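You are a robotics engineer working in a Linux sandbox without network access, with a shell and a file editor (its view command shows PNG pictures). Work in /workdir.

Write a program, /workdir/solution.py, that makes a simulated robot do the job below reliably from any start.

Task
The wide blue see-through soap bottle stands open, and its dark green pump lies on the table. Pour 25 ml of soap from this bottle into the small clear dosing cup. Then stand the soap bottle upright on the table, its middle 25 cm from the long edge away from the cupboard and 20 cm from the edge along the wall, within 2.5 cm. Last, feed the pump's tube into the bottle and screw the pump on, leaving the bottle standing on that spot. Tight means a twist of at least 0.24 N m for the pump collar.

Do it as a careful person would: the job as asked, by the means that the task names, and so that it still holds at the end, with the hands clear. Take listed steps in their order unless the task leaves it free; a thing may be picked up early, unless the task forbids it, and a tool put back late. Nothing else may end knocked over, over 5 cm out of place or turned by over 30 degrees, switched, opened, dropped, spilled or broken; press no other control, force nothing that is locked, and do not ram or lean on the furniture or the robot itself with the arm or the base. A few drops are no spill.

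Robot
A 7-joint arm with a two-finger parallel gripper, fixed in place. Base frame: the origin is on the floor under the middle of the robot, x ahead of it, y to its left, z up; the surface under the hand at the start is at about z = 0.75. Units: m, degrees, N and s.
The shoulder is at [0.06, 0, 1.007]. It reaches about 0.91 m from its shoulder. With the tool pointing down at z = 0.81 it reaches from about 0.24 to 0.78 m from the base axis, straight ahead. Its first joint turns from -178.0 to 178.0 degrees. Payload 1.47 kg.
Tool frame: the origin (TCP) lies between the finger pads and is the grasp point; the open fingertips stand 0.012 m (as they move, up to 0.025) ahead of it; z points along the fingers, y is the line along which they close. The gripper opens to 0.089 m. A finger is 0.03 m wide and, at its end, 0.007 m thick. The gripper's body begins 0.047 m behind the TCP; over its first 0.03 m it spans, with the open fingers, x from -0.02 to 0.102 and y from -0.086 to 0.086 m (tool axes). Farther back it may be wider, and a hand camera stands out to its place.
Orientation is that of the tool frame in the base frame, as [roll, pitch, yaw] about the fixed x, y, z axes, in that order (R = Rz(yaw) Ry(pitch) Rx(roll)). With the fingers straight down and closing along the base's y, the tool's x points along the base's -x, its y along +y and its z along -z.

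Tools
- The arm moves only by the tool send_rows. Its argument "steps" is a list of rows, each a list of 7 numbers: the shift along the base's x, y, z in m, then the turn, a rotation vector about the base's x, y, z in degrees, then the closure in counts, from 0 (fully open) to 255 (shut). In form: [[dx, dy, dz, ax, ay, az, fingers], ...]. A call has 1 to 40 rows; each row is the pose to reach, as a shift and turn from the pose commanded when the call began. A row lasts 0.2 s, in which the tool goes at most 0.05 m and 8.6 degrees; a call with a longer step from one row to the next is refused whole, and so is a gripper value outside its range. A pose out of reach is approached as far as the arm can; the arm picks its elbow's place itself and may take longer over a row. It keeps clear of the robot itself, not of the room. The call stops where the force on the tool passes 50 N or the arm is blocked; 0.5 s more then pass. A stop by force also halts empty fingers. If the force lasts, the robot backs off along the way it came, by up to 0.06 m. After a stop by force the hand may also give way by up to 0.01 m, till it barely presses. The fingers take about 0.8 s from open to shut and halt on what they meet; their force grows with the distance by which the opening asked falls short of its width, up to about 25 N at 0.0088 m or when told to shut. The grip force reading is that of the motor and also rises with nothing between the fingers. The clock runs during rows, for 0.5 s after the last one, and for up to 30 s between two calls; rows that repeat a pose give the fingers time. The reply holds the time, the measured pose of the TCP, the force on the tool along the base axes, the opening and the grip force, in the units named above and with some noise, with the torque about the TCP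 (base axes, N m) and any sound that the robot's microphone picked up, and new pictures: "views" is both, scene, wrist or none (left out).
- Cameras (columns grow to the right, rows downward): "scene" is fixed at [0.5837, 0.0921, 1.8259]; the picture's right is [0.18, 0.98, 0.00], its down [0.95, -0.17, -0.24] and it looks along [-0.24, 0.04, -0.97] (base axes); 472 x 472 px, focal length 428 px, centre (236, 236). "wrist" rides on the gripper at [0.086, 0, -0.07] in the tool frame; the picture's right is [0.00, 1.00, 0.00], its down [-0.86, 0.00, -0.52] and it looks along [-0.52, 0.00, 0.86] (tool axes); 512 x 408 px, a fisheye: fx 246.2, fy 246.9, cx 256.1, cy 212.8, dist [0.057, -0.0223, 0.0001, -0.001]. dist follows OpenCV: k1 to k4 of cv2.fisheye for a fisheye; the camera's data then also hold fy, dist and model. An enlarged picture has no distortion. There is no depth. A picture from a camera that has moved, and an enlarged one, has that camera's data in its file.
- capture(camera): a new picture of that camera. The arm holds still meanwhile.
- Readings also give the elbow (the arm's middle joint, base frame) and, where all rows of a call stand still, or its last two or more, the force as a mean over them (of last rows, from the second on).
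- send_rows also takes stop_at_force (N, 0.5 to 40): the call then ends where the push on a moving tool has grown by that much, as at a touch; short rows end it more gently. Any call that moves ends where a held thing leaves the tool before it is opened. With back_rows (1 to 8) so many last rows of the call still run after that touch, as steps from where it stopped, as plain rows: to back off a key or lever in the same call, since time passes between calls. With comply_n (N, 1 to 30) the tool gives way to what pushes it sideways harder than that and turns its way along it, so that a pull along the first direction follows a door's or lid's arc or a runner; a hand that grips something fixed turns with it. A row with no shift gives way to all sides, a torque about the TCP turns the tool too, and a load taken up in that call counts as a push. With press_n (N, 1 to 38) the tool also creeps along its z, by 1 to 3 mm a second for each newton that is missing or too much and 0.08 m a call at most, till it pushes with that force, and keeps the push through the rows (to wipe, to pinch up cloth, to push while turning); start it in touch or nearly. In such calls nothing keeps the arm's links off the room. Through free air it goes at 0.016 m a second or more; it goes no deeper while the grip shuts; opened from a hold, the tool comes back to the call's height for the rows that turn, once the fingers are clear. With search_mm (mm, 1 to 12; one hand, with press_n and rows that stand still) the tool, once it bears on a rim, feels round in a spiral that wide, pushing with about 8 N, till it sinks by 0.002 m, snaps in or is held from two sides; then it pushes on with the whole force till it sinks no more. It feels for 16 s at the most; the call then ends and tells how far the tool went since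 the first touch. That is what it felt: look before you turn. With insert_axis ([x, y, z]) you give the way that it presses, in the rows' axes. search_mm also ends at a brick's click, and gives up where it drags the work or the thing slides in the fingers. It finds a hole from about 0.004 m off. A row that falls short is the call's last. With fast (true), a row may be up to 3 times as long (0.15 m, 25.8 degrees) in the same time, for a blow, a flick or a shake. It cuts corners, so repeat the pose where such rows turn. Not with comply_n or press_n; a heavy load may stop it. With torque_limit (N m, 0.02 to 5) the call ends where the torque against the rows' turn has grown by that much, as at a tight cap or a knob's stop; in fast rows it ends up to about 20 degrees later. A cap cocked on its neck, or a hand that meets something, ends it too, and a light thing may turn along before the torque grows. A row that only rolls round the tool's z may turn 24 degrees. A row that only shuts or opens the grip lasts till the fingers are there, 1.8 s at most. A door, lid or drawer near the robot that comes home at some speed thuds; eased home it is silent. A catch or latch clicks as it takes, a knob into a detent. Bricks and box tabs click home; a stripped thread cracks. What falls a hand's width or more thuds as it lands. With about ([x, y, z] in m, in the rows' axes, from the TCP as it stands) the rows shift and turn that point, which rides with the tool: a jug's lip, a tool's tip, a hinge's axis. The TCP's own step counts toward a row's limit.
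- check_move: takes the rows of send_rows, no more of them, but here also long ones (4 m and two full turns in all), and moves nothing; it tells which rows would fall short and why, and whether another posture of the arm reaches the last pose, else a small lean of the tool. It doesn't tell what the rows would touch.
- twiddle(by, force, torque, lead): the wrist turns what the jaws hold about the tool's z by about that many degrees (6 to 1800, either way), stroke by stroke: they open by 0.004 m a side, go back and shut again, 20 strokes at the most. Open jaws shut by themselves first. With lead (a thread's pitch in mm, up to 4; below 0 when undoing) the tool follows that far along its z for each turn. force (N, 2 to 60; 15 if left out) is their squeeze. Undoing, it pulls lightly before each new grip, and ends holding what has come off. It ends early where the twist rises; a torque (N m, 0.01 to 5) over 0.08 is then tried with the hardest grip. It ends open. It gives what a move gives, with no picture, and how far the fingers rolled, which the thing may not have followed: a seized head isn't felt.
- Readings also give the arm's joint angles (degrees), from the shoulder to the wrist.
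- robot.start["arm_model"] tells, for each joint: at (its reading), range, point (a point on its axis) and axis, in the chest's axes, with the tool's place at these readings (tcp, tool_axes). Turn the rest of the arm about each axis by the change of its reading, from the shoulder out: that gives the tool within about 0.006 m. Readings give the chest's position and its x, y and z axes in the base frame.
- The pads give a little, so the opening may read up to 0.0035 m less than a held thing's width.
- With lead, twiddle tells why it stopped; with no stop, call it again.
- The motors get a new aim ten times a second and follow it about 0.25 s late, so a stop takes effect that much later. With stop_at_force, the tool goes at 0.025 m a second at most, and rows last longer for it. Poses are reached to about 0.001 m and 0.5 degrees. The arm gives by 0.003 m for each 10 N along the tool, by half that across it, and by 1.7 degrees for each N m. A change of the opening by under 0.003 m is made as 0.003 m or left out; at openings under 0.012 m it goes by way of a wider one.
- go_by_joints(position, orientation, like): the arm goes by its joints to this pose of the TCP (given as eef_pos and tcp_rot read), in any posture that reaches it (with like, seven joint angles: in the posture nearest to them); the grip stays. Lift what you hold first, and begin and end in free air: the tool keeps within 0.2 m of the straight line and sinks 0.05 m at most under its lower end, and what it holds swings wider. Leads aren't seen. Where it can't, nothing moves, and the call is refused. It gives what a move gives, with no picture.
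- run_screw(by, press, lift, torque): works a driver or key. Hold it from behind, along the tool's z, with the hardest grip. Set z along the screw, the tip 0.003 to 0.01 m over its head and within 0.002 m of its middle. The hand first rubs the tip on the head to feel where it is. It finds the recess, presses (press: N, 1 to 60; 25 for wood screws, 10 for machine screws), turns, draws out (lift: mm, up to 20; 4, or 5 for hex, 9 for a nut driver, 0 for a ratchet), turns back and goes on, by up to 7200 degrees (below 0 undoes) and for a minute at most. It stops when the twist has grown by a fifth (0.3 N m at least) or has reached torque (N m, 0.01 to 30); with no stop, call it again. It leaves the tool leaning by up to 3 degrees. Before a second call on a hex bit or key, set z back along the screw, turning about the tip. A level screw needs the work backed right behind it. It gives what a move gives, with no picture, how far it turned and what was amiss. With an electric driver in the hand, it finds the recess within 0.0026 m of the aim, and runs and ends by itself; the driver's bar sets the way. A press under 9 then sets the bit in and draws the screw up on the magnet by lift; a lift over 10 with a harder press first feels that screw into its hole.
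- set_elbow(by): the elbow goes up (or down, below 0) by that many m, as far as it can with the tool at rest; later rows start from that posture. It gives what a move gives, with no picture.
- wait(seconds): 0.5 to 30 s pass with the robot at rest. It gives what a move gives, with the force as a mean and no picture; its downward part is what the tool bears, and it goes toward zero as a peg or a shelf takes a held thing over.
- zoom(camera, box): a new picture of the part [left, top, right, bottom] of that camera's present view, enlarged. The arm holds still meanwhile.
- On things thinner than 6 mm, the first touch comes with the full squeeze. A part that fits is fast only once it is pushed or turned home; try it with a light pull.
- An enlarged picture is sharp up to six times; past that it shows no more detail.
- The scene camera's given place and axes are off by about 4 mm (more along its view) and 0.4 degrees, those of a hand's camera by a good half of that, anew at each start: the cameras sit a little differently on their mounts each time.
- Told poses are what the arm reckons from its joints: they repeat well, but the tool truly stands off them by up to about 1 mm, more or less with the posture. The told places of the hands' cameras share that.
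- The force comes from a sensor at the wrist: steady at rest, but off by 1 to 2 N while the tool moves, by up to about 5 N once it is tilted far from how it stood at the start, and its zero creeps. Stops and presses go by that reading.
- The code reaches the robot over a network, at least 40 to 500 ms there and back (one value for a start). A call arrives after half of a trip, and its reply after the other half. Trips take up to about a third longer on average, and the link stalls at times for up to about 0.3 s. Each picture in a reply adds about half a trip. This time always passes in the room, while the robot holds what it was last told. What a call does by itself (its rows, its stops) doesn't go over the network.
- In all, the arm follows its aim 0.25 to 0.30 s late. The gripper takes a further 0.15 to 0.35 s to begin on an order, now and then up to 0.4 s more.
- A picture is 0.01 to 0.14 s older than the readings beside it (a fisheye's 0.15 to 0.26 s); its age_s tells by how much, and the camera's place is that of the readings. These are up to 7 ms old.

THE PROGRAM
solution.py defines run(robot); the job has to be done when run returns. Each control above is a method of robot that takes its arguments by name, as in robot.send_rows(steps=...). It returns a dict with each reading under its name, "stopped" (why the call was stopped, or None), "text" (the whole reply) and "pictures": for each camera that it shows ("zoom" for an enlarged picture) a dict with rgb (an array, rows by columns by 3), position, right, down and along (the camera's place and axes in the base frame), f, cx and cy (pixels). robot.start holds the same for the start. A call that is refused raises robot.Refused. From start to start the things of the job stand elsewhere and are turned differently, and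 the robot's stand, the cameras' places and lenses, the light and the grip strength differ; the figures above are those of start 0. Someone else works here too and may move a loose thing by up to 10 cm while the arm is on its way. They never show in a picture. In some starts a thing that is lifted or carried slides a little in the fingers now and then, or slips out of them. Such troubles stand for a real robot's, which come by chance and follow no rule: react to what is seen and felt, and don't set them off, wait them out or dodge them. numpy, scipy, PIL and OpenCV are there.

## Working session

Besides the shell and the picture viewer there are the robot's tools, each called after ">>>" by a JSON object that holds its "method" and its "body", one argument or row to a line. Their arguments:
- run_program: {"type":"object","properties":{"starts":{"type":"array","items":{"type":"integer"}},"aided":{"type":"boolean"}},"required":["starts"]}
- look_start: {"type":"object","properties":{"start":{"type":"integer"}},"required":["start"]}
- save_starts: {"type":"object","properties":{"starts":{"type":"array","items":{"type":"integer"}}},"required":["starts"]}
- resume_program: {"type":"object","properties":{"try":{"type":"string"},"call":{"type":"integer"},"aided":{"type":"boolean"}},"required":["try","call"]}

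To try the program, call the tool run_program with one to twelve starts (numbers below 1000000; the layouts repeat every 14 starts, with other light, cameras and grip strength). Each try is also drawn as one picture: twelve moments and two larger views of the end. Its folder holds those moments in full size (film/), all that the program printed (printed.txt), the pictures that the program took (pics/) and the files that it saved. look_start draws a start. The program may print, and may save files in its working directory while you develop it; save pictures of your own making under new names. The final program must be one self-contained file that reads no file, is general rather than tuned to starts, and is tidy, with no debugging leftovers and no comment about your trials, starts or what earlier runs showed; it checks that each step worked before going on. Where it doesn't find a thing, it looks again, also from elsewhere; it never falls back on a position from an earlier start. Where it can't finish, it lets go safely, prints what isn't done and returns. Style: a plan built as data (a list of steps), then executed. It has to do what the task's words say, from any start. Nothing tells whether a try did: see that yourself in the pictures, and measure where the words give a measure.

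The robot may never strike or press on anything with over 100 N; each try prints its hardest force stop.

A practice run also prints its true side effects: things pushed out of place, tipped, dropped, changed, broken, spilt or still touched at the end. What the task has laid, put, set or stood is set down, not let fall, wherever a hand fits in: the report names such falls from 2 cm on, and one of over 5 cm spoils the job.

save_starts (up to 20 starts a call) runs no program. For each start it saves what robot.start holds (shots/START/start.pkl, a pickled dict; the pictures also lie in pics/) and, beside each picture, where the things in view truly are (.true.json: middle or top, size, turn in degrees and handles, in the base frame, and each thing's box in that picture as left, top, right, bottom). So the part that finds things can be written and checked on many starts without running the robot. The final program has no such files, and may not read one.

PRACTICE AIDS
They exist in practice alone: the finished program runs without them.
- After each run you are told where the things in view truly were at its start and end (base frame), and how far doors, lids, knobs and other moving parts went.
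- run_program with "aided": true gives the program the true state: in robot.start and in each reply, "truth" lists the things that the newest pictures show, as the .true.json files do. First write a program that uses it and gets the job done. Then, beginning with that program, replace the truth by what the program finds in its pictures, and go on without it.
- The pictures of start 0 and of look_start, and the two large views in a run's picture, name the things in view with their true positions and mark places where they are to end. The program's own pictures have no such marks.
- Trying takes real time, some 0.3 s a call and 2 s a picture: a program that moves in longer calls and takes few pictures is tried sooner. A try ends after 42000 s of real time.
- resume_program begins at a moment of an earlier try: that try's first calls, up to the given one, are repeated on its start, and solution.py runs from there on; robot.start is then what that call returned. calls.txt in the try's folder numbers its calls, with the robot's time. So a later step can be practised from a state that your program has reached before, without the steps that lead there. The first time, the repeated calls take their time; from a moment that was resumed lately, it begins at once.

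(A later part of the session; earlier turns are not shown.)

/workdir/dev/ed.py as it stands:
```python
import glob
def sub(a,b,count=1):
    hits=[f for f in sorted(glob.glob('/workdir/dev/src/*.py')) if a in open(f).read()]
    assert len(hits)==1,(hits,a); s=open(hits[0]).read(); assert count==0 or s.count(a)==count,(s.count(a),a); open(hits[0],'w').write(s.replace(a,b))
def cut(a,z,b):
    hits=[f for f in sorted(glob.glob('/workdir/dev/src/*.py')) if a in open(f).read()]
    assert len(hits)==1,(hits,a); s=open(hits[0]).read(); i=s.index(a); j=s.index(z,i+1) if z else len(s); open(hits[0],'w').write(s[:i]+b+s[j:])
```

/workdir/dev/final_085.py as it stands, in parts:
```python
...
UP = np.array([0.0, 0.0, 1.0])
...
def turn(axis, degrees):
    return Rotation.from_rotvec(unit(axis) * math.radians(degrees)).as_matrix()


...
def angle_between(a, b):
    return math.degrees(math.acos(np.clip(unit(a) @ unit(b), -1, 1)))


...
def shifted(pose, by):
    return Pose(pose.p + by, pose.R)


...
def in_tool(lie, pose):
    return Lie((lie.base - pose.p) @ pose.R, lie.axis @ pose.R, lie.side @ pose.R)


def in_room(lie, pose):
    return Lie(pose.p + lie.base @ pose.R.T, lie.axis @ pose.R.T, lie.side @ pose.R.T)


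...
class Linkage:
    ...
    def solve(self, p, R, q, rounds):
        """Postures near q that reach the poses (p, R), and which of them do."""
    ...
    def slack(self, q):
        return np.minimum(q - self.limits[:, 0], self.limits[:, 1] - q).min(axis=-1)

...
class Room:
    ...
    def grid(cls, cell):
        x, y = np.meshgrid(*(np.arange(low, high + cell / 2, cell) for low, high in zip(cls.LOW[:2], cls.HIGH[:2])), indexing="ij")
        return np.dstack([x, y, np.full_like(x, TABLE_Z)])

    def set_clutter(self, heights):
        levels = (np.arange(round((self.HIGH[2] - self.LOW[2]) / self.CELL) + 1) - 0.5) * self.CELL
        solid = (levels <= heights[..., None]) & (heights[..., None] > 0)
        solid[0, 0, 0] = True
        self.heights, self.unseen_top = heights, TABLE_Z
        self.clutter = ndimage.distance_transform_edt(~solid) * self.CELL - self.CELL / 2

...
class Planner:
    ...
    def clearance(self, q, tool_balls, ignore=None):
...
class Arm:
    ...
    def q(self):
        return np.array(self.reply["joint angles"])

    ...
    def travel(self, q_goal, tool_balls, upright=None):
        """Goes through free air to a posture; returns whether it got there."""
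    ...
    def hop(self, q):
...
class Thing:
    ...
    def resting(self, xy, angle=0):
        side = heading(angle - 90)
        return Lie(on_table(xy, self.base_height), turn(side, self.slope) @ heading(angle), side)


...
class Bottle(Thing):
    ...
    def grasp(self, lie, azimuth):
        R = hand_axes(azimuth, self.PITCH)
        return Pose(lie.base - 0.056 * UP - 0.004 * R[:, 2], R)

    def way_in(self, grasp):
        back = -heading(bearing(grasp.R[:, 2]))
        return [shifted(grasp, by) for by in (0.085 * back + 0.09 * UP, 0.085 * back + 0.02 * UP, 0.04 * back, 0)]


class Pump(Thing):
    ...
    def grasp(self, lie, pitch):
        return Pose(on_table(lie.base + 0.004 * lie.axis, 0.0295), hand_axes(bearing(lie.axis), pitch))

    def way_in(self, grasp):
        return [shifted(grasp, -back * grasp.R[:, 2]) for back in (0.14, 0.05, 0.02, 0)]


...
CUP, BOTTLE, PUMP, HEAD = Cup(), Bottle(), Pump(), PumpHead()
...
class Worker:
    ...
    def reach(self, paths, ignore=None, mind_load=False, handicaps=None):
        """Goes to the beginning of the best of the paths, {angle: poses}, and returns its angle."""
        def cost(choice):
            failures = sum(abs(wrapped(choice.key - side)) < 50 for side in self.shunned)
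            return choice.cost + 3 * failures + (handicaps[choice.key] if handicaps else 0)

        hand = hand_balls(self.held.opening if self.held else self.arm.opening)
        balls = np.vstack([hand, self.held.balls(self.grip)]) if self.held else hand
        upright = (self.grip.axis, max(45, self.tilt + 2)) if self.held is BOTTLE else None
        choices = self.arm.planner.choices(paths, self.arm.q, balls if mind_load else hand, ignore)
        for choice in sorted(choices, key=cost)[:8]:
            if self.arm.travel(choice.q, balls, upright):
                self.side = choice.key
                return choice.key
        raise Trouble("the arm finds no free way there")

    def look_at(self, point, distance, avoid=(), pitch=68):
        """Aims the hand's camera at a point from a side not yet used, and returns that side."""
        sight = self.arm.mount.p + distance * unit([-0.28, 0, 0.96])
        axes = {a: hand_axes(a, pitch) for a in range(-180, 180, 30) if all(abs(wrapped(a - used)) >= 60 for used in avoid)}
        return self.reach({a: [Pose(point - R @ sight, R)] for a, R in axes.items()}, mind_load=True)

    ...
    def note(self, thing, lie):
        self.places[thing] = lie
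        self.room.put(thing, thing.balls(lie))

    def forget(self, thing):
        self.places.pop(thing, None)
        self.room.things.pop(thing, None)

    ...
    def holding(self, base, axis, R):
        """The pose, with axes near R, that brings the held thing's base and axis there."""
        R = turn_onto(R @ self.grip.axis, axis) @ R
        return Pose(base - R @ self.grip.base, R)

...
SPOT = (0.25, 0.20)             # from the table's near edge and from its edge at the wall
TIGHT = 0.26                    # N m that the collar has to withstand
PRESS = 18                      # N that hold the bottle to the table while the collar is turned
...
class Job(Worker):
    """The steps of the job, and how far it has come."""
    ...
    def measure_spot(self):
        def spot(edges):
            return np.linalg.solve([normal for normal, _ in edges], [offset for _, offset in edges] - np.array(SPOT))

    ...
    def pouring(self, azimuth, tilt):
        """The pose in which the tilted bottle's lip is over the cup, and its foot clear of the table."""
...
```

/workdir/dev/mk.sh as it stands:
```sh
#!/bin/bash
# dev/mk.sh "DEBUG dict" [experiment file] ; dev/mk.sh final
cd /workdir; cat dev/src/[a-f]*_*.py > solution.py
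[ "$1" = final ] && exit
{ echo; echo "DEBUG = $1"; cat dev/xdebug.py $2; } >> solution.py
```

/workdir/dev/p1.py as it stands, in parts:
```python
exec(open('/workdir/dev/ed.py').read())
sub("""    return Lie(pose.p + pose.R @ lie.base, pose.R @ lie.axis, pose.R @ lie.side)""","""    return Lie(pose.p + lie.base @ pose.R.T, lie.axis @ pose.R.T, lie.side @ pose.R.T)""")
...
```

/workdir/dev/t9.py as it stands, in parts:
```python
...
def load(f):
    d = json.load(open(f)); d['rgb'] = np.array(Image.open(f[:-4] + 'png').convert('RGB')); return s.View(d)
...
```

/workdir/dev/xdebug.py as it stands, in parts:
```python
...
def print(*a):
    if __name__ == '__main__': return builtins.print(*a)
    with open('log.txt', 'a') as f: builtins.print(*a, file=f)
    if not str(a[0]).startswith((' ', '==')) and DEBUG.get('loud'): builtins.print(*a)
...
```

View /workdir/dev/t.png

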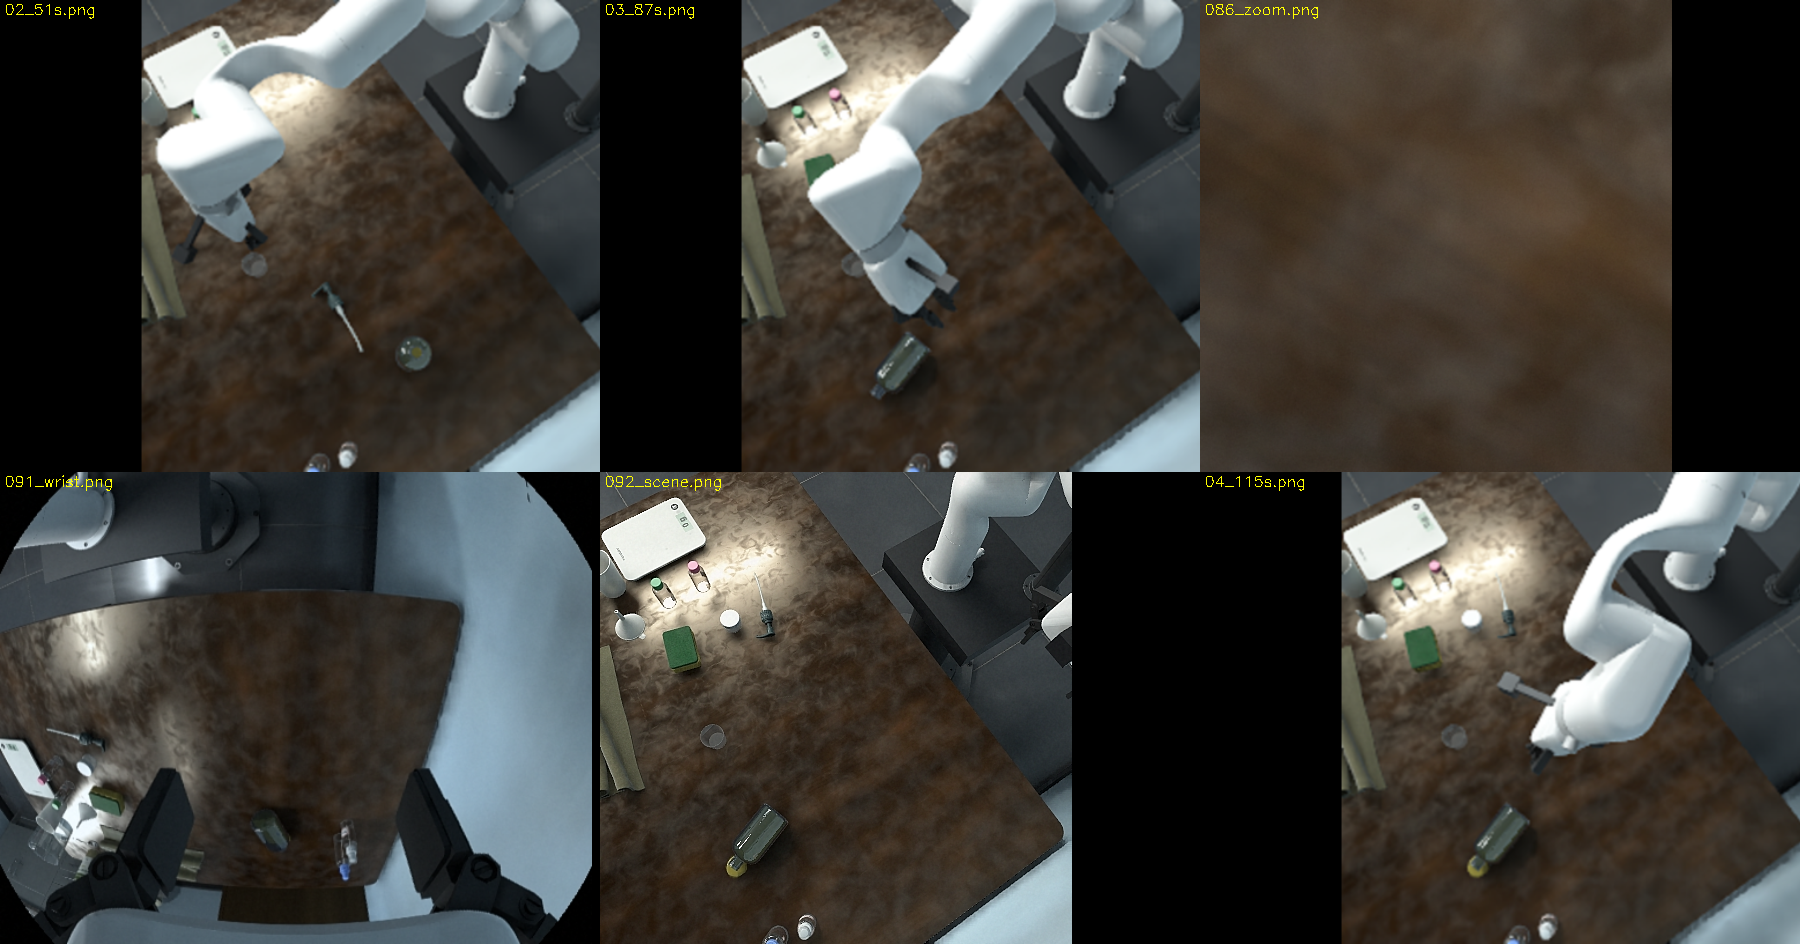

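```bash
cd /workdir; cat dev/src/b_plan.py
```

```text
# ---------------------------------------------------------------- postures and clearance

WIDEST = 0.0888
MAST = np.array([-0.11, 0.168])      # the post on the robot's stand
MAST_RADIUS = 0.03


def hand_balls(opening):
    """Balls (x, y, z, radius) in the tool's frame that cover the hand and its camera."""
    pairs = [(0.028, -0.078, 0.038), (0.062, -0.050, 0.028), (opening / 2 + 0.006, -0.002, 0.018)]
    return np.array([[0, 0, -0.125, 0.048], [-0.04, 0, -0.10, 0.025], [0.086, 0, -0.072, 0.026], [0.06, 0, -0.115, 0.022],
                     *([0, side * y, z, radius] for y, z, radius in pairs for side in (-1, 1))])


class Linkage:
    """Forward and inverse kinematics of the arm, for many postures at once."""

    def __init__(self, start):
        model, chest = start["arm_model"], np.array(start["chest position"])
        self.zero, self.limits = np.array(model["at"]), np.array(model["range"])
        self.points, self.axes = np.array(model["point"]) + chest, unit(model["axis"])
        self.tool = Pose(np.array(model["tcp"]) + chest,
                         Rotation.from_matrix(np.array(model["tool_axes"]).T).as_matrix())
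        self.shoulder = self.points[1]

    def forward(self, q):
        """Tool places, tool axes, joint places and joint axes of the postures q."""
        q = np.atleast_2d(q)
        R, shift = np.tile(np.eye(3), (len(q), 1, 1)), np.zeros((len(q), 3))
        points, axes = np.empty((len(q), 7, 3)), np.empty((len(q), 7, 3))
        for i in range(7):
            points[:, i], axes[:, i] = R @ self.points[i] + shift, R @ self.axes[i]
            a = np.radians(q[:, i] - self.zero[i])[:, None, None]
            k = np.cross(np.eye(3), self.axes[i])
            R = R @ (np.eye(3) + np.sin(a) * k + (1 - np.cos(a)) * (k @ k))
            shift = points[:, i] - R @ self.points[i]
        return R @ self.tool.p + shift, R @ self.tool.R, points, axes

    def pose(self, q):
        p, R = self.forward(q)[:2]
        return Pose(p[0], R[0])

    def solve(self, p, R, q, rounds):
        """Postures near q that reach the poses (p, R), and which of them do."""
        for _ in range(rounds):
            here, axes_here, points, axes = self.forward(q)
            spin = Rotation.from_matrix(R @ axes_here.transpose(0, 2, 1)).as_rotvec()
            miss = np.hstack([p - here, 0.3 * spin])
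            size = np.linalg.norm(miss, axis=1)
            J = np.concatenate([np.cross(axes, here[:, None] - points), 0.3 * axes], axis=2)
            wish = miss * np.minimum(1, 0.1 / (size + 1e-9))[:, None]
            step = J @ np.linalg.solve(J.transpose(0, 2, 1) @ J + 3e-4 * np.eye(6), wish[..., None])
            q = np.clip(q + np.degrees(step[..., 0]), *self.limits.T)
        return q, size < 0.001

    def slack(self, q):
        return np.minimum(q - self.limits[:, 0], self.limits[:, 1] - q).min(axis=-1)

    def balls(self, q, tool_balls):
        """Middles and radii of balls that cover the arm (first eight) and the hand."""
        p, R, points, _ = self.forward(q)
        shoulder, upper, elbow, wrist, flange = (points[:, i] for i in (1, 2, 3, 5, 6))
        motor = flange - 0.09 * R[:, :, 2]
        arm = [(shoulder + upper) / 2, elbow, 0.7 * elbow + 0.3 * wrist, 0.45 * elbow + 0.55 * wrist,
               0.2 * elbow + 0.8 * wrist, wrist, motor, flange - 0.03 * R[:, :, 2]]
        hand = p[:, None] + tool_balls[:, :3] @ R.transpose(0, 2, 1)
        radii = np.r_[0.075, 0.09, 0.085, 0.08, 0.065, 0.07, 0.06, 0.048, tool_balls[:, 3]]
        return np.concatenate([np.stack(arm, axis=1), hand], axis=1), radii


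class Room:
    """What the arm has to keep clear of: table, wall, mast, clutter and the things of the job."""

    CELL = 0.01
    LOW, HIGH = np.array([0.1, -0.7, TABLE_Z]), np.array([1.1, 0.8, TABLE_Z + 0.4])

    def __init__(self):
        self.wall = (np.array([0.0, 1.0]), 0.52)        # outward normal and offset; cautious till seen
        self.unseen_top = TABLE_Z + 0.17                # how high things may stand till they are seen
        self.heights, self.clutter = np.inf, None
        self.things = {}                                # thing: balls that cover it

    @classmethod
    def grid(cls, cell):
        x, y = np.meshgrid(*(np.arange(low, high + cell / 2, cell) for low, high in zip(cls.LOW[:2], cls.HIGH[:2])), indexing="ij")
        return np.dstack([x, y, np.full_like(x, TABLE_Z)])

    def set_clutter(self, heights):
        levels = (np.arange(round((self.HIGH[2] - self.LOW[2]) / self.CELL) + 1) - 0.5) * self.CELL
        solid = (levels <= heights[..., None]) & (heights[..., None] > 0)
        solid[0, 0, 0] = True
        self.heights, self.unseen_top = heights, TABLE_Z
        self.clutter = ndimage.distance_transform_edt(~solid) * self.CELL - self.CELL / 2

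    def put(self, thing, balls):
        """Makes a thing an obstacle of its own, and no longer part of the clutter."""
        self.things[thing] = balls
        gaps = np.linalg.norm(self.grid(self.CELL)[..., None, :2] - balls[:, :2], axis=-1) - balls[:, 3]
        self.set_clutter(np.where(gaps.min(axis=-1) < 0.018, 0.0, self.heights))

    def distance(self, X, ignore=None):
        """Distance of the points X from the nearest obstacle."""
        d = np.minimum(X[..., 2] - self.unseen_top, self.wall[1] - X[..., :2] @ self.wall[0])
        d = np.minimum(d, np.linalg.norm(X[..., :2] - MAST, axis=-1) - MAST_RADIUS)
        if self.clutter is not None:
            cells = np.moveaxis((X - self.LOW) / self.CELL, -1, 0)
            d = np.minimum(d, ndimage.map_coordinates(self.clutter, cells, order=1, cval=1.0))
        for thing, balls in self.things.items():
            for ball in balls if thing is not ignore else ():
                d = np.minimum(d, np.linalg.norm(X - ball[:3], axis=-1) - ball[3])
        return d


Choice = namedtuple("Choice", "cost key q")


class Planner:
    """Picks postures for straight moves, and routes through free air between postures."""

    def __init__(self, linkage, room):
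        self.linkage, self.room = linkage, room
        self.random = np.random.default_rng(1)

    def clearance(self, q, tool_balls, ignore=None):
        X, radii = self.linkage.balls(q, tool_balls)
        free = (self.room.distance(X, ignore) - radii).min(axis=1)
        shoulder = self.linkage.shoulder
        far, far_radii = X[:, 5:], radii[5:]
        column = np.hypot(np.linalg.norm(far[..., :2] - shoulder[:2], axis=-1), np.maximum(far[..., 2] - shoulder[2], 0))
        upper_arm = np.linalg.norm(far - X[:, :1], axis=-1)
        return np.minimum(free, (np.minimum(column - 0.06, upper_arm - 0.05) - far_radii).min(axis=1))

    def choices(self, paths, q_now, tool_balls, ignore=None, seeds=24):
        """Ranks the paths ({key: poses}, all equally long) with a posture to begin each in."""
        keys = [key for key in paths for _ in range(seeds)]
        p = np.array([[pose.p for pose in paths[key]] for key in keys])
        R = np.array([[pose.R for pose in paths[key]] for key in keys])
        q = self.random.uniform(-1, 1, (len(keys), 7)) * [25, 25, 15, 35, 130, 80, 170] + [0, 20, 0, 105, 0, 30, 0]
        q[:, 0] += np.degrees(np.arctan2(p[:, 0, 1], p[:, 0, 0] - self.linkage.shoulder[0]))
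        q[::seeds] = q_now
        first, good = self.linkage.solve(p[:, 0], R[:, 0], q, 40)
        q, free, slack, effort = first, np.inf, np.inf, 0.0
        for i in range(p.shape[1]):
            before = q
            q, reached = self.linkage.solve(p[:, i], R[:, i], q, 8)
            good &= reached & (np.abs(q - before).max(axis=1) < 45)
            effort = effort + np.abs(q - before).max(axis=1)
            free = np.minimum(free, self.clearance(q, tool_balls, ignore))
            slack = np.minimum(slack, self.linkage.slack(q))
        good &= (free > 0.002) & (slack > 4)
        cost = (np.maximum(0, 0.04 - free) * 100 + np.maximum(0, 25 - slack) / 8 + np.abs(first[:, 2]) / 50
                + effort / 150 + np.abs(first - q_now) @ [1, 1, 1, 1, 1, 1, 0.4] / 200)
        return [Choice(cost[i], keys[i], first[i]) for i in np.argsort(cost) if good[i]]

    def route(self, q_from, q_to, tool_balls, upright=None):
        """Postures to pass on the way, or None. `upright` is (direction in the tool, greatest tilt)."""
        ends = self.clearance(np.array([q_from, q_to]), tool_balls)
        shares = np.linspace(0, 1, 14)[:, None]
        needed = np.minimum(0.015, ends.min() - 0.004)

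        def judge(vias):
            nodes = np.concatenate([np.tile(q_from, (len(vias), 1, 1)), vias, np.tile(q_to, (len(vias), 1, 1))], axis=1)
            legs = np.diff(nodes, axis=1)
            q = (nodes[:, :-1, None] + shares * legs[:, :, None]).reshape(-1, 7)
            free = self.clearance(q, tool_balls).reshape(len(vias), -1)
            fault = np.maximum(0, needed - free).max(axis=1) * 100
            if upright is not None:
                tilt = np.degrees(np.arccos(np.clip(self.linkage.forward(q)[1][:, 2] @ upright[0], -1, 1)))
                fault += np.maximum(0, tilt.reshape(len(vias), -1) - upright[1]).max(axis=1) / 10
            length = np.linalg.norm(legs * [2, 2, 1, 1.5, 1, 1, 0.5], axis=2).sum(axis=1)
            return 20 * fault + 60 * np.maximum(0, 0.04 - free).mean(axis=1) + length / 200, fault, free.min(axis=1)

        best = q_from + np.array([[1 / 3], [2 / 3]]) * (q_to - q_from)
        cost, fault, free = (value[0] for value in judge(best[None]))
        if fault == 0 and free >= min(0.03, ends.min() - 0.002):
            return [q_to]
        for spread in (30, 30, 20, 20, 12, 12, 8, 8, 4, 4):
            vias = best + self.random.normal(0, 1, (120, 2, 7)) * self.random.uniform(0.2, 1, (120, 1, 1)) * spread
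            vias = np.clip(vias, self.linkage.limits[:, 0] + 6, self.linkage.limits[:, 1] - 6)
            costs, faults, _ = judge(vias)
            if costs.min() < cost:
                best, cost, fault = vias[costs.argmin()], costs.min(), faults[costs.argmin()]
        return [*best, q_to] if fault == 0 else None
```

```bash
cd /workdir; python3 - <<'E'
exec(open('/workdir/dev/ed.py').read())
sub('''        for choice in sorted(choices, key=cost)[:8]:
            if self.arm.travel(choice.q, balls, upright):
''', '''        for choice in sorted(choices, key=cost)[:8]:
            if self.held is BOTTLE:
                self.carry_upright(choice.q, balls, upright)
            if self.arm.travel(choice.q, balls, upright):
''')
sub('''    def look_at(self, point''', '''    def carry_upright(self, q_goal, balls, upright):
        """Takes the open bottle upright from where it is to where it is in the posture q_goal, as far as the arm can."""
        linkage = self.arm.linkage
        for q in (self.arm.q, q_goal):
            pose = linkage.pose(q)
            lie = in_room(self.grip, pose)
            pose = self.holding(lie.base + BOTTLE.base_height * (UP - lie.axis), UP, pose.R)
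            righted, reached = linkage.solve(pose.p, pose.R, q[None], 20)
            free = reached[0] and linkage.slack(righted[0]) > 4 and self.arm.planner.clearance(righted, balls)[0] > 0.02
            if free and angle_between(lie.axis, UP) > 15:
                self.arm.travel(righted[0], balls, upright)

    def look_at(self, point''')
E
cat dev/src/[a-f]*_*.py > dev/cand.py; ls shots | head -3; cat > dev/t15.py <<'E'
"""Offline: the bottle's tilt and height along the planned carries, with a robot that only records."""
import sys, pickle, glob, importlib.util, numpy as np
from multiprocessing import Pool
CUPS = {0: (0.328, -0.102), 1: (0.381, 0.006), 2: (0.529, 0.003), 3: (0.481, 0.243), 4: (0.416, -0.035), 5: (0.467, -0.096), 6: (0.506, 0.082), 7: (0.469, 0.05), 8: (0.268, 0.007), 9: (0.755, 0.079), 10: (0.395, 0.117), 11: (0.288, -0.186), 12: (0.678, -0.079), 13: (0.519, 0.0)}
BOT = {1: (0.567, -0.013), 2: (0.521, 0.189), 3: (0.397, 0.227), 4: (0.541, 0.112), 5: (0.665, 0.468), 6: (0.41, 0.057), 7: (0.615, 0.453), 8: (0.31, 0.141), 9: (0.577, 0.412), 10: (0.319, 0.225), 11: (0.471, 0.085), 12: (0.393, 0.07)}
def one(a):
    file, k = a
    spec = importlib.util.spec_from_file_location('s', file); s = importlib.util.module_from_spec(spec); spec.loader.exec_module(s)
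    class R:
        class Refused(Exception): pass
        start = pickle.load(open(sorted(glob.glob('/workdir/shots/*/start.pkl'))[0], 'rb')); log = []
        def go_by_joints(self, position, like, orientation):
            self.log.append(np.array(like)); return dict(stopped=None, eef_pos=position, tcp_rot=orientation, grip_width=0.062, **{'joint angles': like})
    r = R(); j = s.Job(r); j.room.wall = (np.array([0, 1.]), 0.65); j.room.set_clutter(np.zeros(j.room.grid(0.01).shape[:2]))
    j.note(s.CUP, s.CUP.resting(CUPS[k])); b = s.BOTTLE.resting(BOT[k]); j.note(s.BOTTLE, b)
    az = j.reach({a: s.BOTTLE.way_in(s.BOTTLE.grasp(b, a)) for a in s.BOTTLE.grasps}, ignore=s.BOTTLE)
    g = s.BOTTLE.grasp(b, az); up = s.shifted(g, 0.07 * s.UP); q = j.arm.linkage.solve(up.p, up.R, j.arm.q[None], 30)[0][0]
    j.arm.hop(q); j.held, j.grip = s.BOTTLE, s.in_tool(b, g); j.forget(s.BOTTLE); out = f'{k:2} grasp {az:4}'
    def report():
        t = ''
        for q0, q1 in zip(r.log, r.log[1:]):
            L = [s.in_room(j.grip, j.arm.linkage.pose(q0 + (q1 - q0) * u)) for u in np.linspace(0, 1, 9)]
            foot = np.array([l.base - 0.134 * l.axis for l in L])
            t += f" [{100 * np.linalg.norm(np.diff(foot, axis=0), axis=1).sum():.0f}cm {max(s.angle_between(l.axis, s.UP) for l in L):.0f}d h{100 * (foot[:, 2].max() - .75):.0f}]"
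        del r.log[:-1]; return t
    del r.log[:-1]
    az = j.reach({a: [j.pouring(a, t) for t in (40, 55, 70, 85, 100)] for a in range(-180, 180, 15)}, ignore=s.CUP, mind_load=True)
    out += f' pour {az:4}' + report(); lie = s.BOTTLE.resting((0.48, 0.42))
    def path(angle):
        down = j.holding(lie.base, lie.axis, s.BOTTLE.grasp(lie, angle).R); return [s.shifted(down, 0.07 * s.UP), *s.BOTTLE.way_in(down)[::-1]]
    az = j.reach({a: path(a) for a in s.BOTTLE.grasps})
    return out + f' | down {az:4}' + report()
if __name__ == '__main__':
    for f in sys.argv[1:]:
        print(f); [print(l) for l in Pool(2).map(one, [(f, k) for k in BOT])]
E
time python3 dev/t15.py dev/final_085.py dev/cand.py
```

```text
0
1
10
dev/final_085.py
 1 grasp   60 pour   90 [9cm 19d h8] [9cm 40d h10] | down  105 [26cm 40d h10] [27cm 20d h8]
 2 grasp   75 pour   60 [12cm 18d h11] [13cm 29d h13] [8cm 40d h13] | down  105 [19cm 40d h18] [21cm 26d h18] [22cm 14d h10]
 3 grasp  -15 pour  -45 [8cm 9d h10] [2cm 18d h10] [3cm 40d h10] | down  -15 [6cm 40d h10] [9cm 19d h7]
 4 grasp   75 pour   90 [5cm 12d h8] [15cm 37d h11] [10cm 40d h11] | down  105 [11cm 40d h11] [28cm 29d h11] [23cm 11d h11]
 5 grasp   75 pour   45 [50cm 22d h16] [15cm 22d h19] [24cm 40d h19] | down  105 [9cm 40d h13] [30cm 30d h13] [32cm 13d h9]
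 6 grasp   60 pour   75 [3cm 20d h7] [8cm 40d h10] | down  105 [16cm 40d h16] [12cm 24d h16] [27cm 18d h13]
 7 grasp   90 pour  105 [26cm 21d h9] [26cm 40d h10] | down  105 [11cm 40d h12] [26cm 35d h12] [13cm 17d h9]
 8 grasp  -45 pour  -45 [7cm 19d h9] [4cm 40d h10] | down  -15 [16cm 40d h17] [17cm 16d h19] [22cm 2d h18]
 9 grasp  105 pour  105 [17cm 16d h11] [20cm 32d h13] [11cm 40d h13] | down  135 [8cm 40d h11] [23cm 32d h11] [20cm 15d h8]
10 grasp  -30 pour  -75 [10cm 40d h10] | down  -15 [9cm 40d h10] [14cm 19d h8]
11 grasp   75 pour   30 [27cm 17d h12] [8cm 27d h16] [19cm 40d h16] | down  105 [26cm 40d h18] [26cm 30d h18] [43cm 16d h11]
12 grasp   90 pour   90 [16cm 18d h8] [18cm 40d h10] | down  120 [13cm 40d h15] [27cm 36d h15] [29cm 20d h13]
dev/cand.py
 1 grasp   60 pour   90 [18cm 2d h10] [4cm 40d h10] | down  105 [4cm 40d h10] [55cm 4d h10]
 2 grasp   75 pour   60 [16cm 7d h13] [7cm 14d h14] [12cm 14d h14] [7cm 40d h10] | down  105 [7cm 40d h10] [9cm 7d h12] [25cm 7d h12] [22cm 6d h10]
 3 grasp  -15 pour  -45 [11cm 4d h10] [6cm 40d h10] | down  -15 [6cm 40d h10] [14cm 1d h10]
 4 grasp   75 pour   90 [27cm 3d h10] [4cm 40d h10] | down  105 [4cm 40d h10] [29cm 3d h10] [31cm 3d h8]
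 5 grasp   75 pour   45 [47cm 10d h10] [32cm 10d h10] [6cm 40d h10] | down  105 [6cm 40d h10] [22cm 15d h15] [30cm 15d h15] [18cm 9d h9]
 6 grasp   60 pour   75 [11cm 3d h10] [7cm 40d h10] | down  105 [7cm 40d h10] [9cm 11d h12] [10cm 14d h12] [29cm 14d h10]
 7 grasp   90 pour  105 [53cm 5d h10] [4cm 40d h10] | down  105 [4cm 40d h10] [48cm 3d h10]
 8 grasp  -45 pour  -45 [9cm 1d h10] [1cm 40d h10] | down  -15 [1cm 40d h10] [22cm 1d h13] [21cm 2d h13]
 9 grasp  105 pour  105 [17cm 16d h11] [20cm 32d h13] [11cm 40d h13] | down  135 [8cm 40d h11] [23cm 32d h11] [20cm 15d h8]
10 grasp  -30 pour  -75 [8cm 3d h10] [4cm 40d h10] | down  -15 [4cm 40d h10] [24cm 3d h10]
11 grasp   75 pour   30 [28cm 8d h10] [7cm 11d h12] [15cm 11d h12] [7cm 23d h10] [6cm 37d h8] [6cm 40d h10] | down  105 [6cm 40d h11] [2cm 25d h11] [5cm 14d h10] [34cm 6d h10] [51cm 6d h9]
12 grasp   90 pour   90 [20cm 3d h12] [16cm 3d h12] [4cm 40d h10] | down  120 [4cm 40d h10] [26cm 16d h16] [15cm 16d h16] [28cm 11d h13]
real	0m17.863s
user	0m30.985s
sys	0m0.607s
```

```bash
cd /workdir; for s in 141 144; do echo $s; awk '/^[0-9]/{d=$2-p; p=$2; if($2>200 && $4=="send_rows") printf "%.1f ", d; else if ($2>200 && $4=="zoom") printf "| "}' runs/085_start$s/calls.txt | sed 's/\(| \)\+/| /g'; echo; done
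```

```text
141
| 3.7 | 3.8 | 2.6 1.3 | 2.8 2.1 | 3.8 | 2.6 | 4.6 | 4.6 | 3.9 2.2 1.5 1.9 2.3 | 2.4 | 1.7 4.4 1.5 3.2 5.4 2.7 1.6 2.0 1.0 | 1.7 4.3 1.9 3.1 3.8 2.8 1.3 2.1 0.9 | 1.6 4.4 2.2 3.1 4.0 2.7 1.6 2.0 | 1.6 | 1.6 4.4 1.9 3.2 8.6 2.7 1.4 2.0 1.0 | 1.8 4.3 2.1 3.2 2.4 2.7 1.6 2.0 1.0 | 2.1 4.3 2.1 3.2 1.9 2.8 1.3 2.0 1.0 | 1.6 4.3 2.1 3.3 8.9 2.8 1.5 2.1 0.9 | 1.7 4.4 2.1 3.2 2.1 2.7 1.6 2.0 1.0 | 1.8 4.3 1.9 1.0 1.2 1.0 2.8 1.3 2.0 | 1.6 | 1.7 4.3 2.2 3.1 2.0 2.7 1.4 2.0 1.0 | 1.7 4.3 2.2 3.1 2.0 2.7 1.6 2.0 1.0 | 1.9 4.3 2.1 3.2 3.0 2.7 1.6 2.0 | 1.7 | 1.9 4.3 2.1 1.0 1.2 1.0 2.8 1.3 2.0 | 
144
| 4.6 | 2.8 1.0 | 3.2 2.1 | 4.1 | 2.5 | 4.6 | 4.8 | 3.9 1.5 1.7 1.5 1.8 2.3 | 1.4 | 1.6 4.2 2.0 3.1 4.8 2.8 1.5 1.9 0.9 | 1.5 4.2 2.0 3.1 4.0 2.7 1.5 2.0 0.9 | 1.6 4.3 2.0 3.0 4.1 2.7 1.5 2.0 | 1.5 | 1.7 4.2 2.0 3.1 8.5 2.7 1.3 2.1 0.9 | 1.8 4.3 1.8 3.1 1.9 2.7 1.5 2.0 0.9 | 1.8 4.2 2.1 3.1 1.8 2.7 1.4 2.0 0.9 | 2.0 4.2 2.0 3.1 8.5 2.6 1.5 2.0 0.9 | 1.7 4.2 1.5 3.0 1.9 2.7 1.5 1.9 0.9 | 1.8 4.2 2.1 3.1 1.8 2.7 1.6 1.9 0.9 | 1.5 4.3 2.0 3.1 1.8 2.7 1.3 1.9 1.0 | 1.7 4.2 2.0 3.1 2.5 2.7 1.3 2.0 | 1.4 | 1.8 4.2 1.5 0.9 1.4 0.8 2.7 1.6 2.0 | 
```

```bash
cd /workdir; sed 's/^            if free and angle_between/            print(reached, linkage.slack(righted[0]).round(), self.arm.planner.clearance(righted, balls).round(3), q.round(), righted.round(), pose.p.round(3))\n&/' dev/cand.py > /tmp/c2.py; python3 -c "
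import sys; sys.path.insert(0,'dev'); import t15
print(t15.one(('/tmp/c2.py', 9)))
import pickle; print(pickle.load(open('shots/0/start.pkl','rb'))['arm_model']['range'])"
```

```text
[ True] 58.0 [0.056] [  23.   38.    1.   88.   64.   64. -117.] [[  23.   38.    1.   88.   64.   64. -117.]] [0.578 0.409 0.9  ]
[False] 49.0 [0.068] [  -5.   42.    4.   66.   12.   76. -110.] [[ -32.   64.   36.   46.   16.   98. -112.]] [ 0.718 -0.019  0.926]
[False] 49.0 [0.068] [  -5.   42.    4.   66.   12.   76. -110.] [[ -32.   64.   36.   46.   16.   98. -112.]] [ 0.718 -0.019  0.926]
[ True] 50.0 [0.056] [  23.   41.    4.   82.   49.   84. -125.] [[  23.   41.    4.   82.   49.   84. -125.]] [0.482 0.418 0.9  ]
 9 grasp  105 pour  105 [17cm 16d h11] [20cm 32d h13] [11cm 40d h13] | down  135 [8cm 40d h11] [23cm 32d h11] [20cm 15d h8]
[[-175.0, 175.0], [-116.0, 118.0], [-175.0, 175.0], [-3.0, 181.0], [-175.0, 175.0], [-95.0, 178.0], [-175.0, 175.0]]
```

```bash
cd /workdir; python3 - <<'E'
exec(open('/workdir/dev/ed.py').read())
cut('''    def carry_upright(self''', '''    def look_at(self, point''', '''    def righted(self, q, balls):
        """The posture nearest to q in which the held bottle is upright, its foot where it is in q; None if none is needed or free."""
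        linkage = self.arm.linkage
        pose = linkage.pose(q)
        lie = in_room(self.grip, pose)
        if angle_between(lie.axis, UP) < 15:
            return None
        mouth = lie.base + BOTTLE.base_height * (UP - lie.axis)
        level = self.holding(mouth, UP, pose.R).R
        p, R = map(np.array, zip(*(self.holding(mouth, UP, turn(UP, a) @ level) for a in range(-45, 46, 15))))
        near, good = linkage.solve(p, R, np.tile(q, (len(p), 1)), 20)
        good &= (linkage.slack(near) > 4) & (self.arm.planner.clearance(near, balls) > 0.02)
        return min(near[good], key=lambda other: np.linalg.norm(other - q), default=None)

''')
sub('''            if self.held is BOTTLE:
                self.carry_upright(choice.q, balls, upright)
''', '''            for q in (self.arm.q, choice.q) if self.held is BOTTLE else ():       # the open bottle is carried upright
                if (stop := self.righted(q, balls)) is not None:
                    self.arm.travel(stop, balls, upright)
''')
E
cat dev/src/[a-f]*_*.py > dev/cand.py; python3 dev/t15.py dev/cand.py; awk '{ if (length($0) > m) m = length($0) } END { print m }' dev/final_085.py dev/cand.py; awk 'length($0)>130' dev/cand.py
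```

```text
dev/cand.py
 1 grasp   60 pour   90 [18cm 3d h10] [6cm 40d h10] | down  105 [6cm 40d h10] [55cm 5d h10]
 2 grasp   75 pour   60 [16cm 7d h13] [7cm 14d h14] [12cm 14d h14] [7cm 40d h10] | down  105 [7cm 40d h10] [9cm 7d h12] [25cm 7d h12] [22cm 6d h10]
 3 grasp  -15 pour  -45 [9cm 2d h10] [6cm 40d h10] | down  -15 [6cm 40d h10] [14cm 1d h10]
 4 grasp   75 pour   90 [27cm 1d h10] [6cm 40d h10] | down  105 [6cm 40d h10] [26cm 3d h10] [33cm 3d h8]
 5 grasp   75 pour   45 [48cm 9d h11] [31cm 9d h12] [4cm 40d h10] | down  105 [4cm 40d h10] [22cm 12d h15] [26cm 12d h15] [20cm 12d h11]
 6 grasp   60 pour   75 [10cm 2d h10] [6cm 40d h10] | down  105 [6cm 40d h10] [8cm 9d h12] [9cm 16d h12] [32cm 16d h11]
 7 grasp   90 pour  105 [54cm 4d h10] [6cm 40d h10] | down  105 [6cm 40d h10] [48cm 1d h10]
 8 grasp  -45 pour  -45 [9cm 1d h10] [1cm 40d h10] | down  -15 [1cm 40d h10] [22cm 1d h13] [21cm 2d h13]
 9 grasp  105 pour  105 [18cm 5d h10] [18cm 5d h12] [13cm 2d h12] [4cm 40d h10] | down  135 [4cm 40d h10] [28cm 6d h14] [13cm 6d h14] [14cm 6d h12]
10 grasp  -30 pour  -75 [8cm 1d h10] [6cm 40d h10] | down  -15 [6cm 40d h10] [23cm 2d h10]
11 grasp   75 pour   30 [30cm 7d h9] [5cm 9d h13] [14cm 9d h13] [4cm 40d h10] | down  105 [4cm 40d h10] [33cm 7d h10] [53cm 7d h10]
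12 grasp   90 pour   90 [19cm 1d h10] [16cm 1d h11] [5cm 40d h10] | down  120 [5cm 40d h10] [32cm 10d h17] [25cm 17d h17] [12cm 17d h13]
136
        x, y = np.meshgrid(*(np.arange(low, high + cell / 2, cell) for low, high in zip(cls.LOW[:2], cls.HIGH[:2])), indexing="ij")
        radii = lens.focal[0] * np.arctan((balls[:, 3:] + 0.008) / np.linalg.norm(balls[:, :3] - lens.position, axis=1, keepdims=True))
                                   for angle in np.linspace(-np.pi, np.pi, int(6.3 * r / spacing) + 8, endpoint=False)], (-1, 7)).T
            spread = (best[random.integers(24, size=300)] - best[random.integers(24, size=300)]) * random.uniform(0.1, 0.9, (300, 1))
        return [thing.resting(grid[peak], thing.headings[which[peak]]) for peak in sorted(peaks, key=lambda peak: -score[peak])[:4]]
                          [(24, 5.5), (31.8, 5.5)], [(31.8, 5.5), (35.4, 3.6)], [(35.4, 3.6), (42.6, 3.6)], [(42.6, 3.6), (46.1, 2.2)]],
        """The posture nearest to q in which the held bottle is upright, its foot where it is in q; None if none is needed or free."""
        return self.holding(lip + 0.01 * (sin * UP - cos * ahead), cos * UP + sin * ahead, hand_axes(azimuth, BOTTLE.PITCH + tilt))
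```

```bash
cd /workdir; grep -h "spot err" runs/0[6-8]*/log.txt | tr -d '[]' | awk '{print $3,$4}' > /tmp/se.txt; python3 - <<'E'
import numpy as np
a=np.loadtxt('/tmp/se.txt'); print(len(a), a.mean(0).round(1), a.std(0).round(1), a.min(0).round(1), a.max(0).round(1))
exec(open('/workdir/dev/ed.py').read())
sub('''            for q in (self.arm.q, choice.q) if self.held is BOTTLE else ():       # the open bottle is carried upright
                if (stop := self.righted(q, balls)) is not None:
                    self.arm.travel(stop, balls, upright)
''', '''            if self.held is BOTTLE:             # it is open, so it goes most of the way upright
                for stop in self.righted(self.arm.q, balls) + self.righted(choice.q, balls):
                    self.arm.travel(stop, balls, upright)
''')
sub('''"""The posture nearest to q in which the held bottle is upright, its foot where it is in q; None if none is needed or free."""''',
    '''"""A list with the nearest free posture, if there is one, that rights the bottle where it is tilted in the posture q."""''')
sub('''        if angle_between(lie.axis, UP) < 15:
            return None
''', '''        if angle_between(lie.axis, UP) < 15:
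            return []
''')
sub("return min(near[good], key=lambda other: np.linalg.norm(other - q), default=None)", "return sorted(near[good], key=lambda other: np.linalg.norm(other - q))[:1]")
sub('''TIGHT = 0.26 ''', '''EDGE_SHIFT = (0.004, -0.006)    # how far inside their true places these edges show
TIGHT = 0.26 ''')
sub("[offset for _, offset in edges] - np.array(SPOT))", "[offset for _, offset in edges] + np.subtract(EDGE_SHIFT, SPOT))")
E
cat dev/src/[a-f]*_*.py > dev/cand.py; python3 dev/t15.py dev/cand.py | cut -c1-150 | tail -5; diff dev/final_085.py dev/cand.py; grep -n "def table_edge" -A28 dev/src/d1_fit.py; grep -n "edges" dev/src/d2_survey.py
```

```text
48 [4.5 5.9] [1.2 2. ] [1.5 0.3] [7.8 9.8]
 8 grasp  -45 pour  -45 [9cm 1d h10] [1cm 40d h10] | down  -15 [1cm 40d h10] [22cm 1d h13] [21cm 2d h13]
 9 grasp  105 pour  105 [18cm 5d h10] [18cm 5d h12] [13cm 2d h12] [4cm 40d h10] | down  135 [4cm 40d h10] [28cm 6d h14] [13cm 6d h14] [14cm 6d h12]
10 grasp  -30 pour  -75 [8cm 1d h10] [6cm 40d h10] | down  -15 [6cm 40d h10] [23cm 2d h10]
11 grasp   75 pour   30 [30cm 7d h9] [5cm 9d h13] [14cm 9d h13] [4cm 40d h10] | down  105 [4cm 40d h10] [33cm 7d h10] [53cm 7d h10]
12 grasp   90 pour   90 [19cm 1d h10] [16cm 1d h11] [5cm 40d h10] | down  120 [5cm 40d h10] [32cm 10d h17] [25cm 17d h17] [12cm 17d h13]
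839a840,842
>             if self.held is BOTTLE:             # it is open, so it goes most of the way upright
>                 for stop in self.righted(self.arm.q, balls) + self.righted(choice.q, balls):
>                     self.arm.travel(stop, balls, upright)
844a848,861
>     def righted(self, q, balls):
>         """A list with the nearest free posture, if there is one, that rights the bottle where it is tilted in the posture q."""
>         linkage = self.arm.linkage
>         pose = linkage.pose(q)
>         lie = in_room(self.grip, pose)
>         if angle_between(lie.axis, UP) < 15:
>             return []
>         mouth = lie.base + BOTTLE.base_height * (UP - lie.axis)
>         level = self.holding(mouth, UP, pose.R).R
>         p, R = map(np.array, zip(*(self.holding(mouth, UP, turn(UP, a) @ level) for a in range(-45, 46, 15))))
>         near, good = linkage.solve(p, R, np.tile(q, (len(p), 1)), 20)
>         good &= (linkage.slack(near) > 4) & (self.arm.planner.clearance(near, balls) > 0.02)
>         return sorted(near[good], key=lambda other: np.linalg.norm(other - q))[:1]
> 
1026a1044
> EDGE_SHIFT = (0.004, -0.006)    # how far inside their true places these edges show
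1089c1107
<             return np.linalg.solve([normal for normal, _ in edges], [offset for _, offset in edges] - np.array(SPOT))
---
>             return np.linalg.solve([normal for normal, _ in edges], [offset for _, offset in edges] + np.subtract(EDGE_SHIFT, SPOT))
95:    def table_edge(self, edge, near):
96-        """A table's edge (outward normal, offset) made exact about a place, and how well it fits."""
97-        outward = np.r_[edge[0], 0]
98-        middle = on_table(near) + outward * (edge[1] - edge[0] @ near)
99-        along, steps = np.cross(UP, outward), np.linspace(-0.18, 0.18, 120)
100-
101-        def outline(rows):
102-            points = middle + steps[:, None] * along + (rows[:, :1] + rows[:, 1:] * steps)[..., None] * outward
103-            return points, np.broadcast_to(outward, points.shape), np.ones(points.shape[:2], bool)
104-
105-        (shift, slant), score = self.fit(outline, [0.025, 0.1], 15)
106-        normal = unit(outward - slant * along)
107-        return (normal[:2], normal @ (middle + shift * outward)), score
5:def beyond(edges, X):
6:    """How far the points X lie outside the table's edges."""
7:    return np.max([X[..., :2] @ normal - offset for normal, offset in edges], axis=0)
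25:    """What a set of pictures tells of the table. `edges` are its near edge and the one at the wall."""
27:    def __init__(self, views, edges=None, hand_full=False):
29:        self.edges = edges or [self.edge([-1, 0], [(0.5, y) for y in np.arange(-0.1, 0.45, 0.01)]),
32:            odd[beyond(self.edges, view.on_table()) > -0.008] = np.nan
61:        return np.where(beyond(self.edges, grid) < -0.035, heights, 0.0)
76:        allowed = beyond(self.edges, grid) < -0.01
```

```bash
cd /workdir; dev/mk.sh final; cmp solution.py dev/cand.py && python3 -c "import runpy; runpy.run_path('solution.py')" && cp solution.py dev/final_086.py; rm -rf dev/src_086; cp -r dev/src dev/src_086
```

```text
(no output)
```

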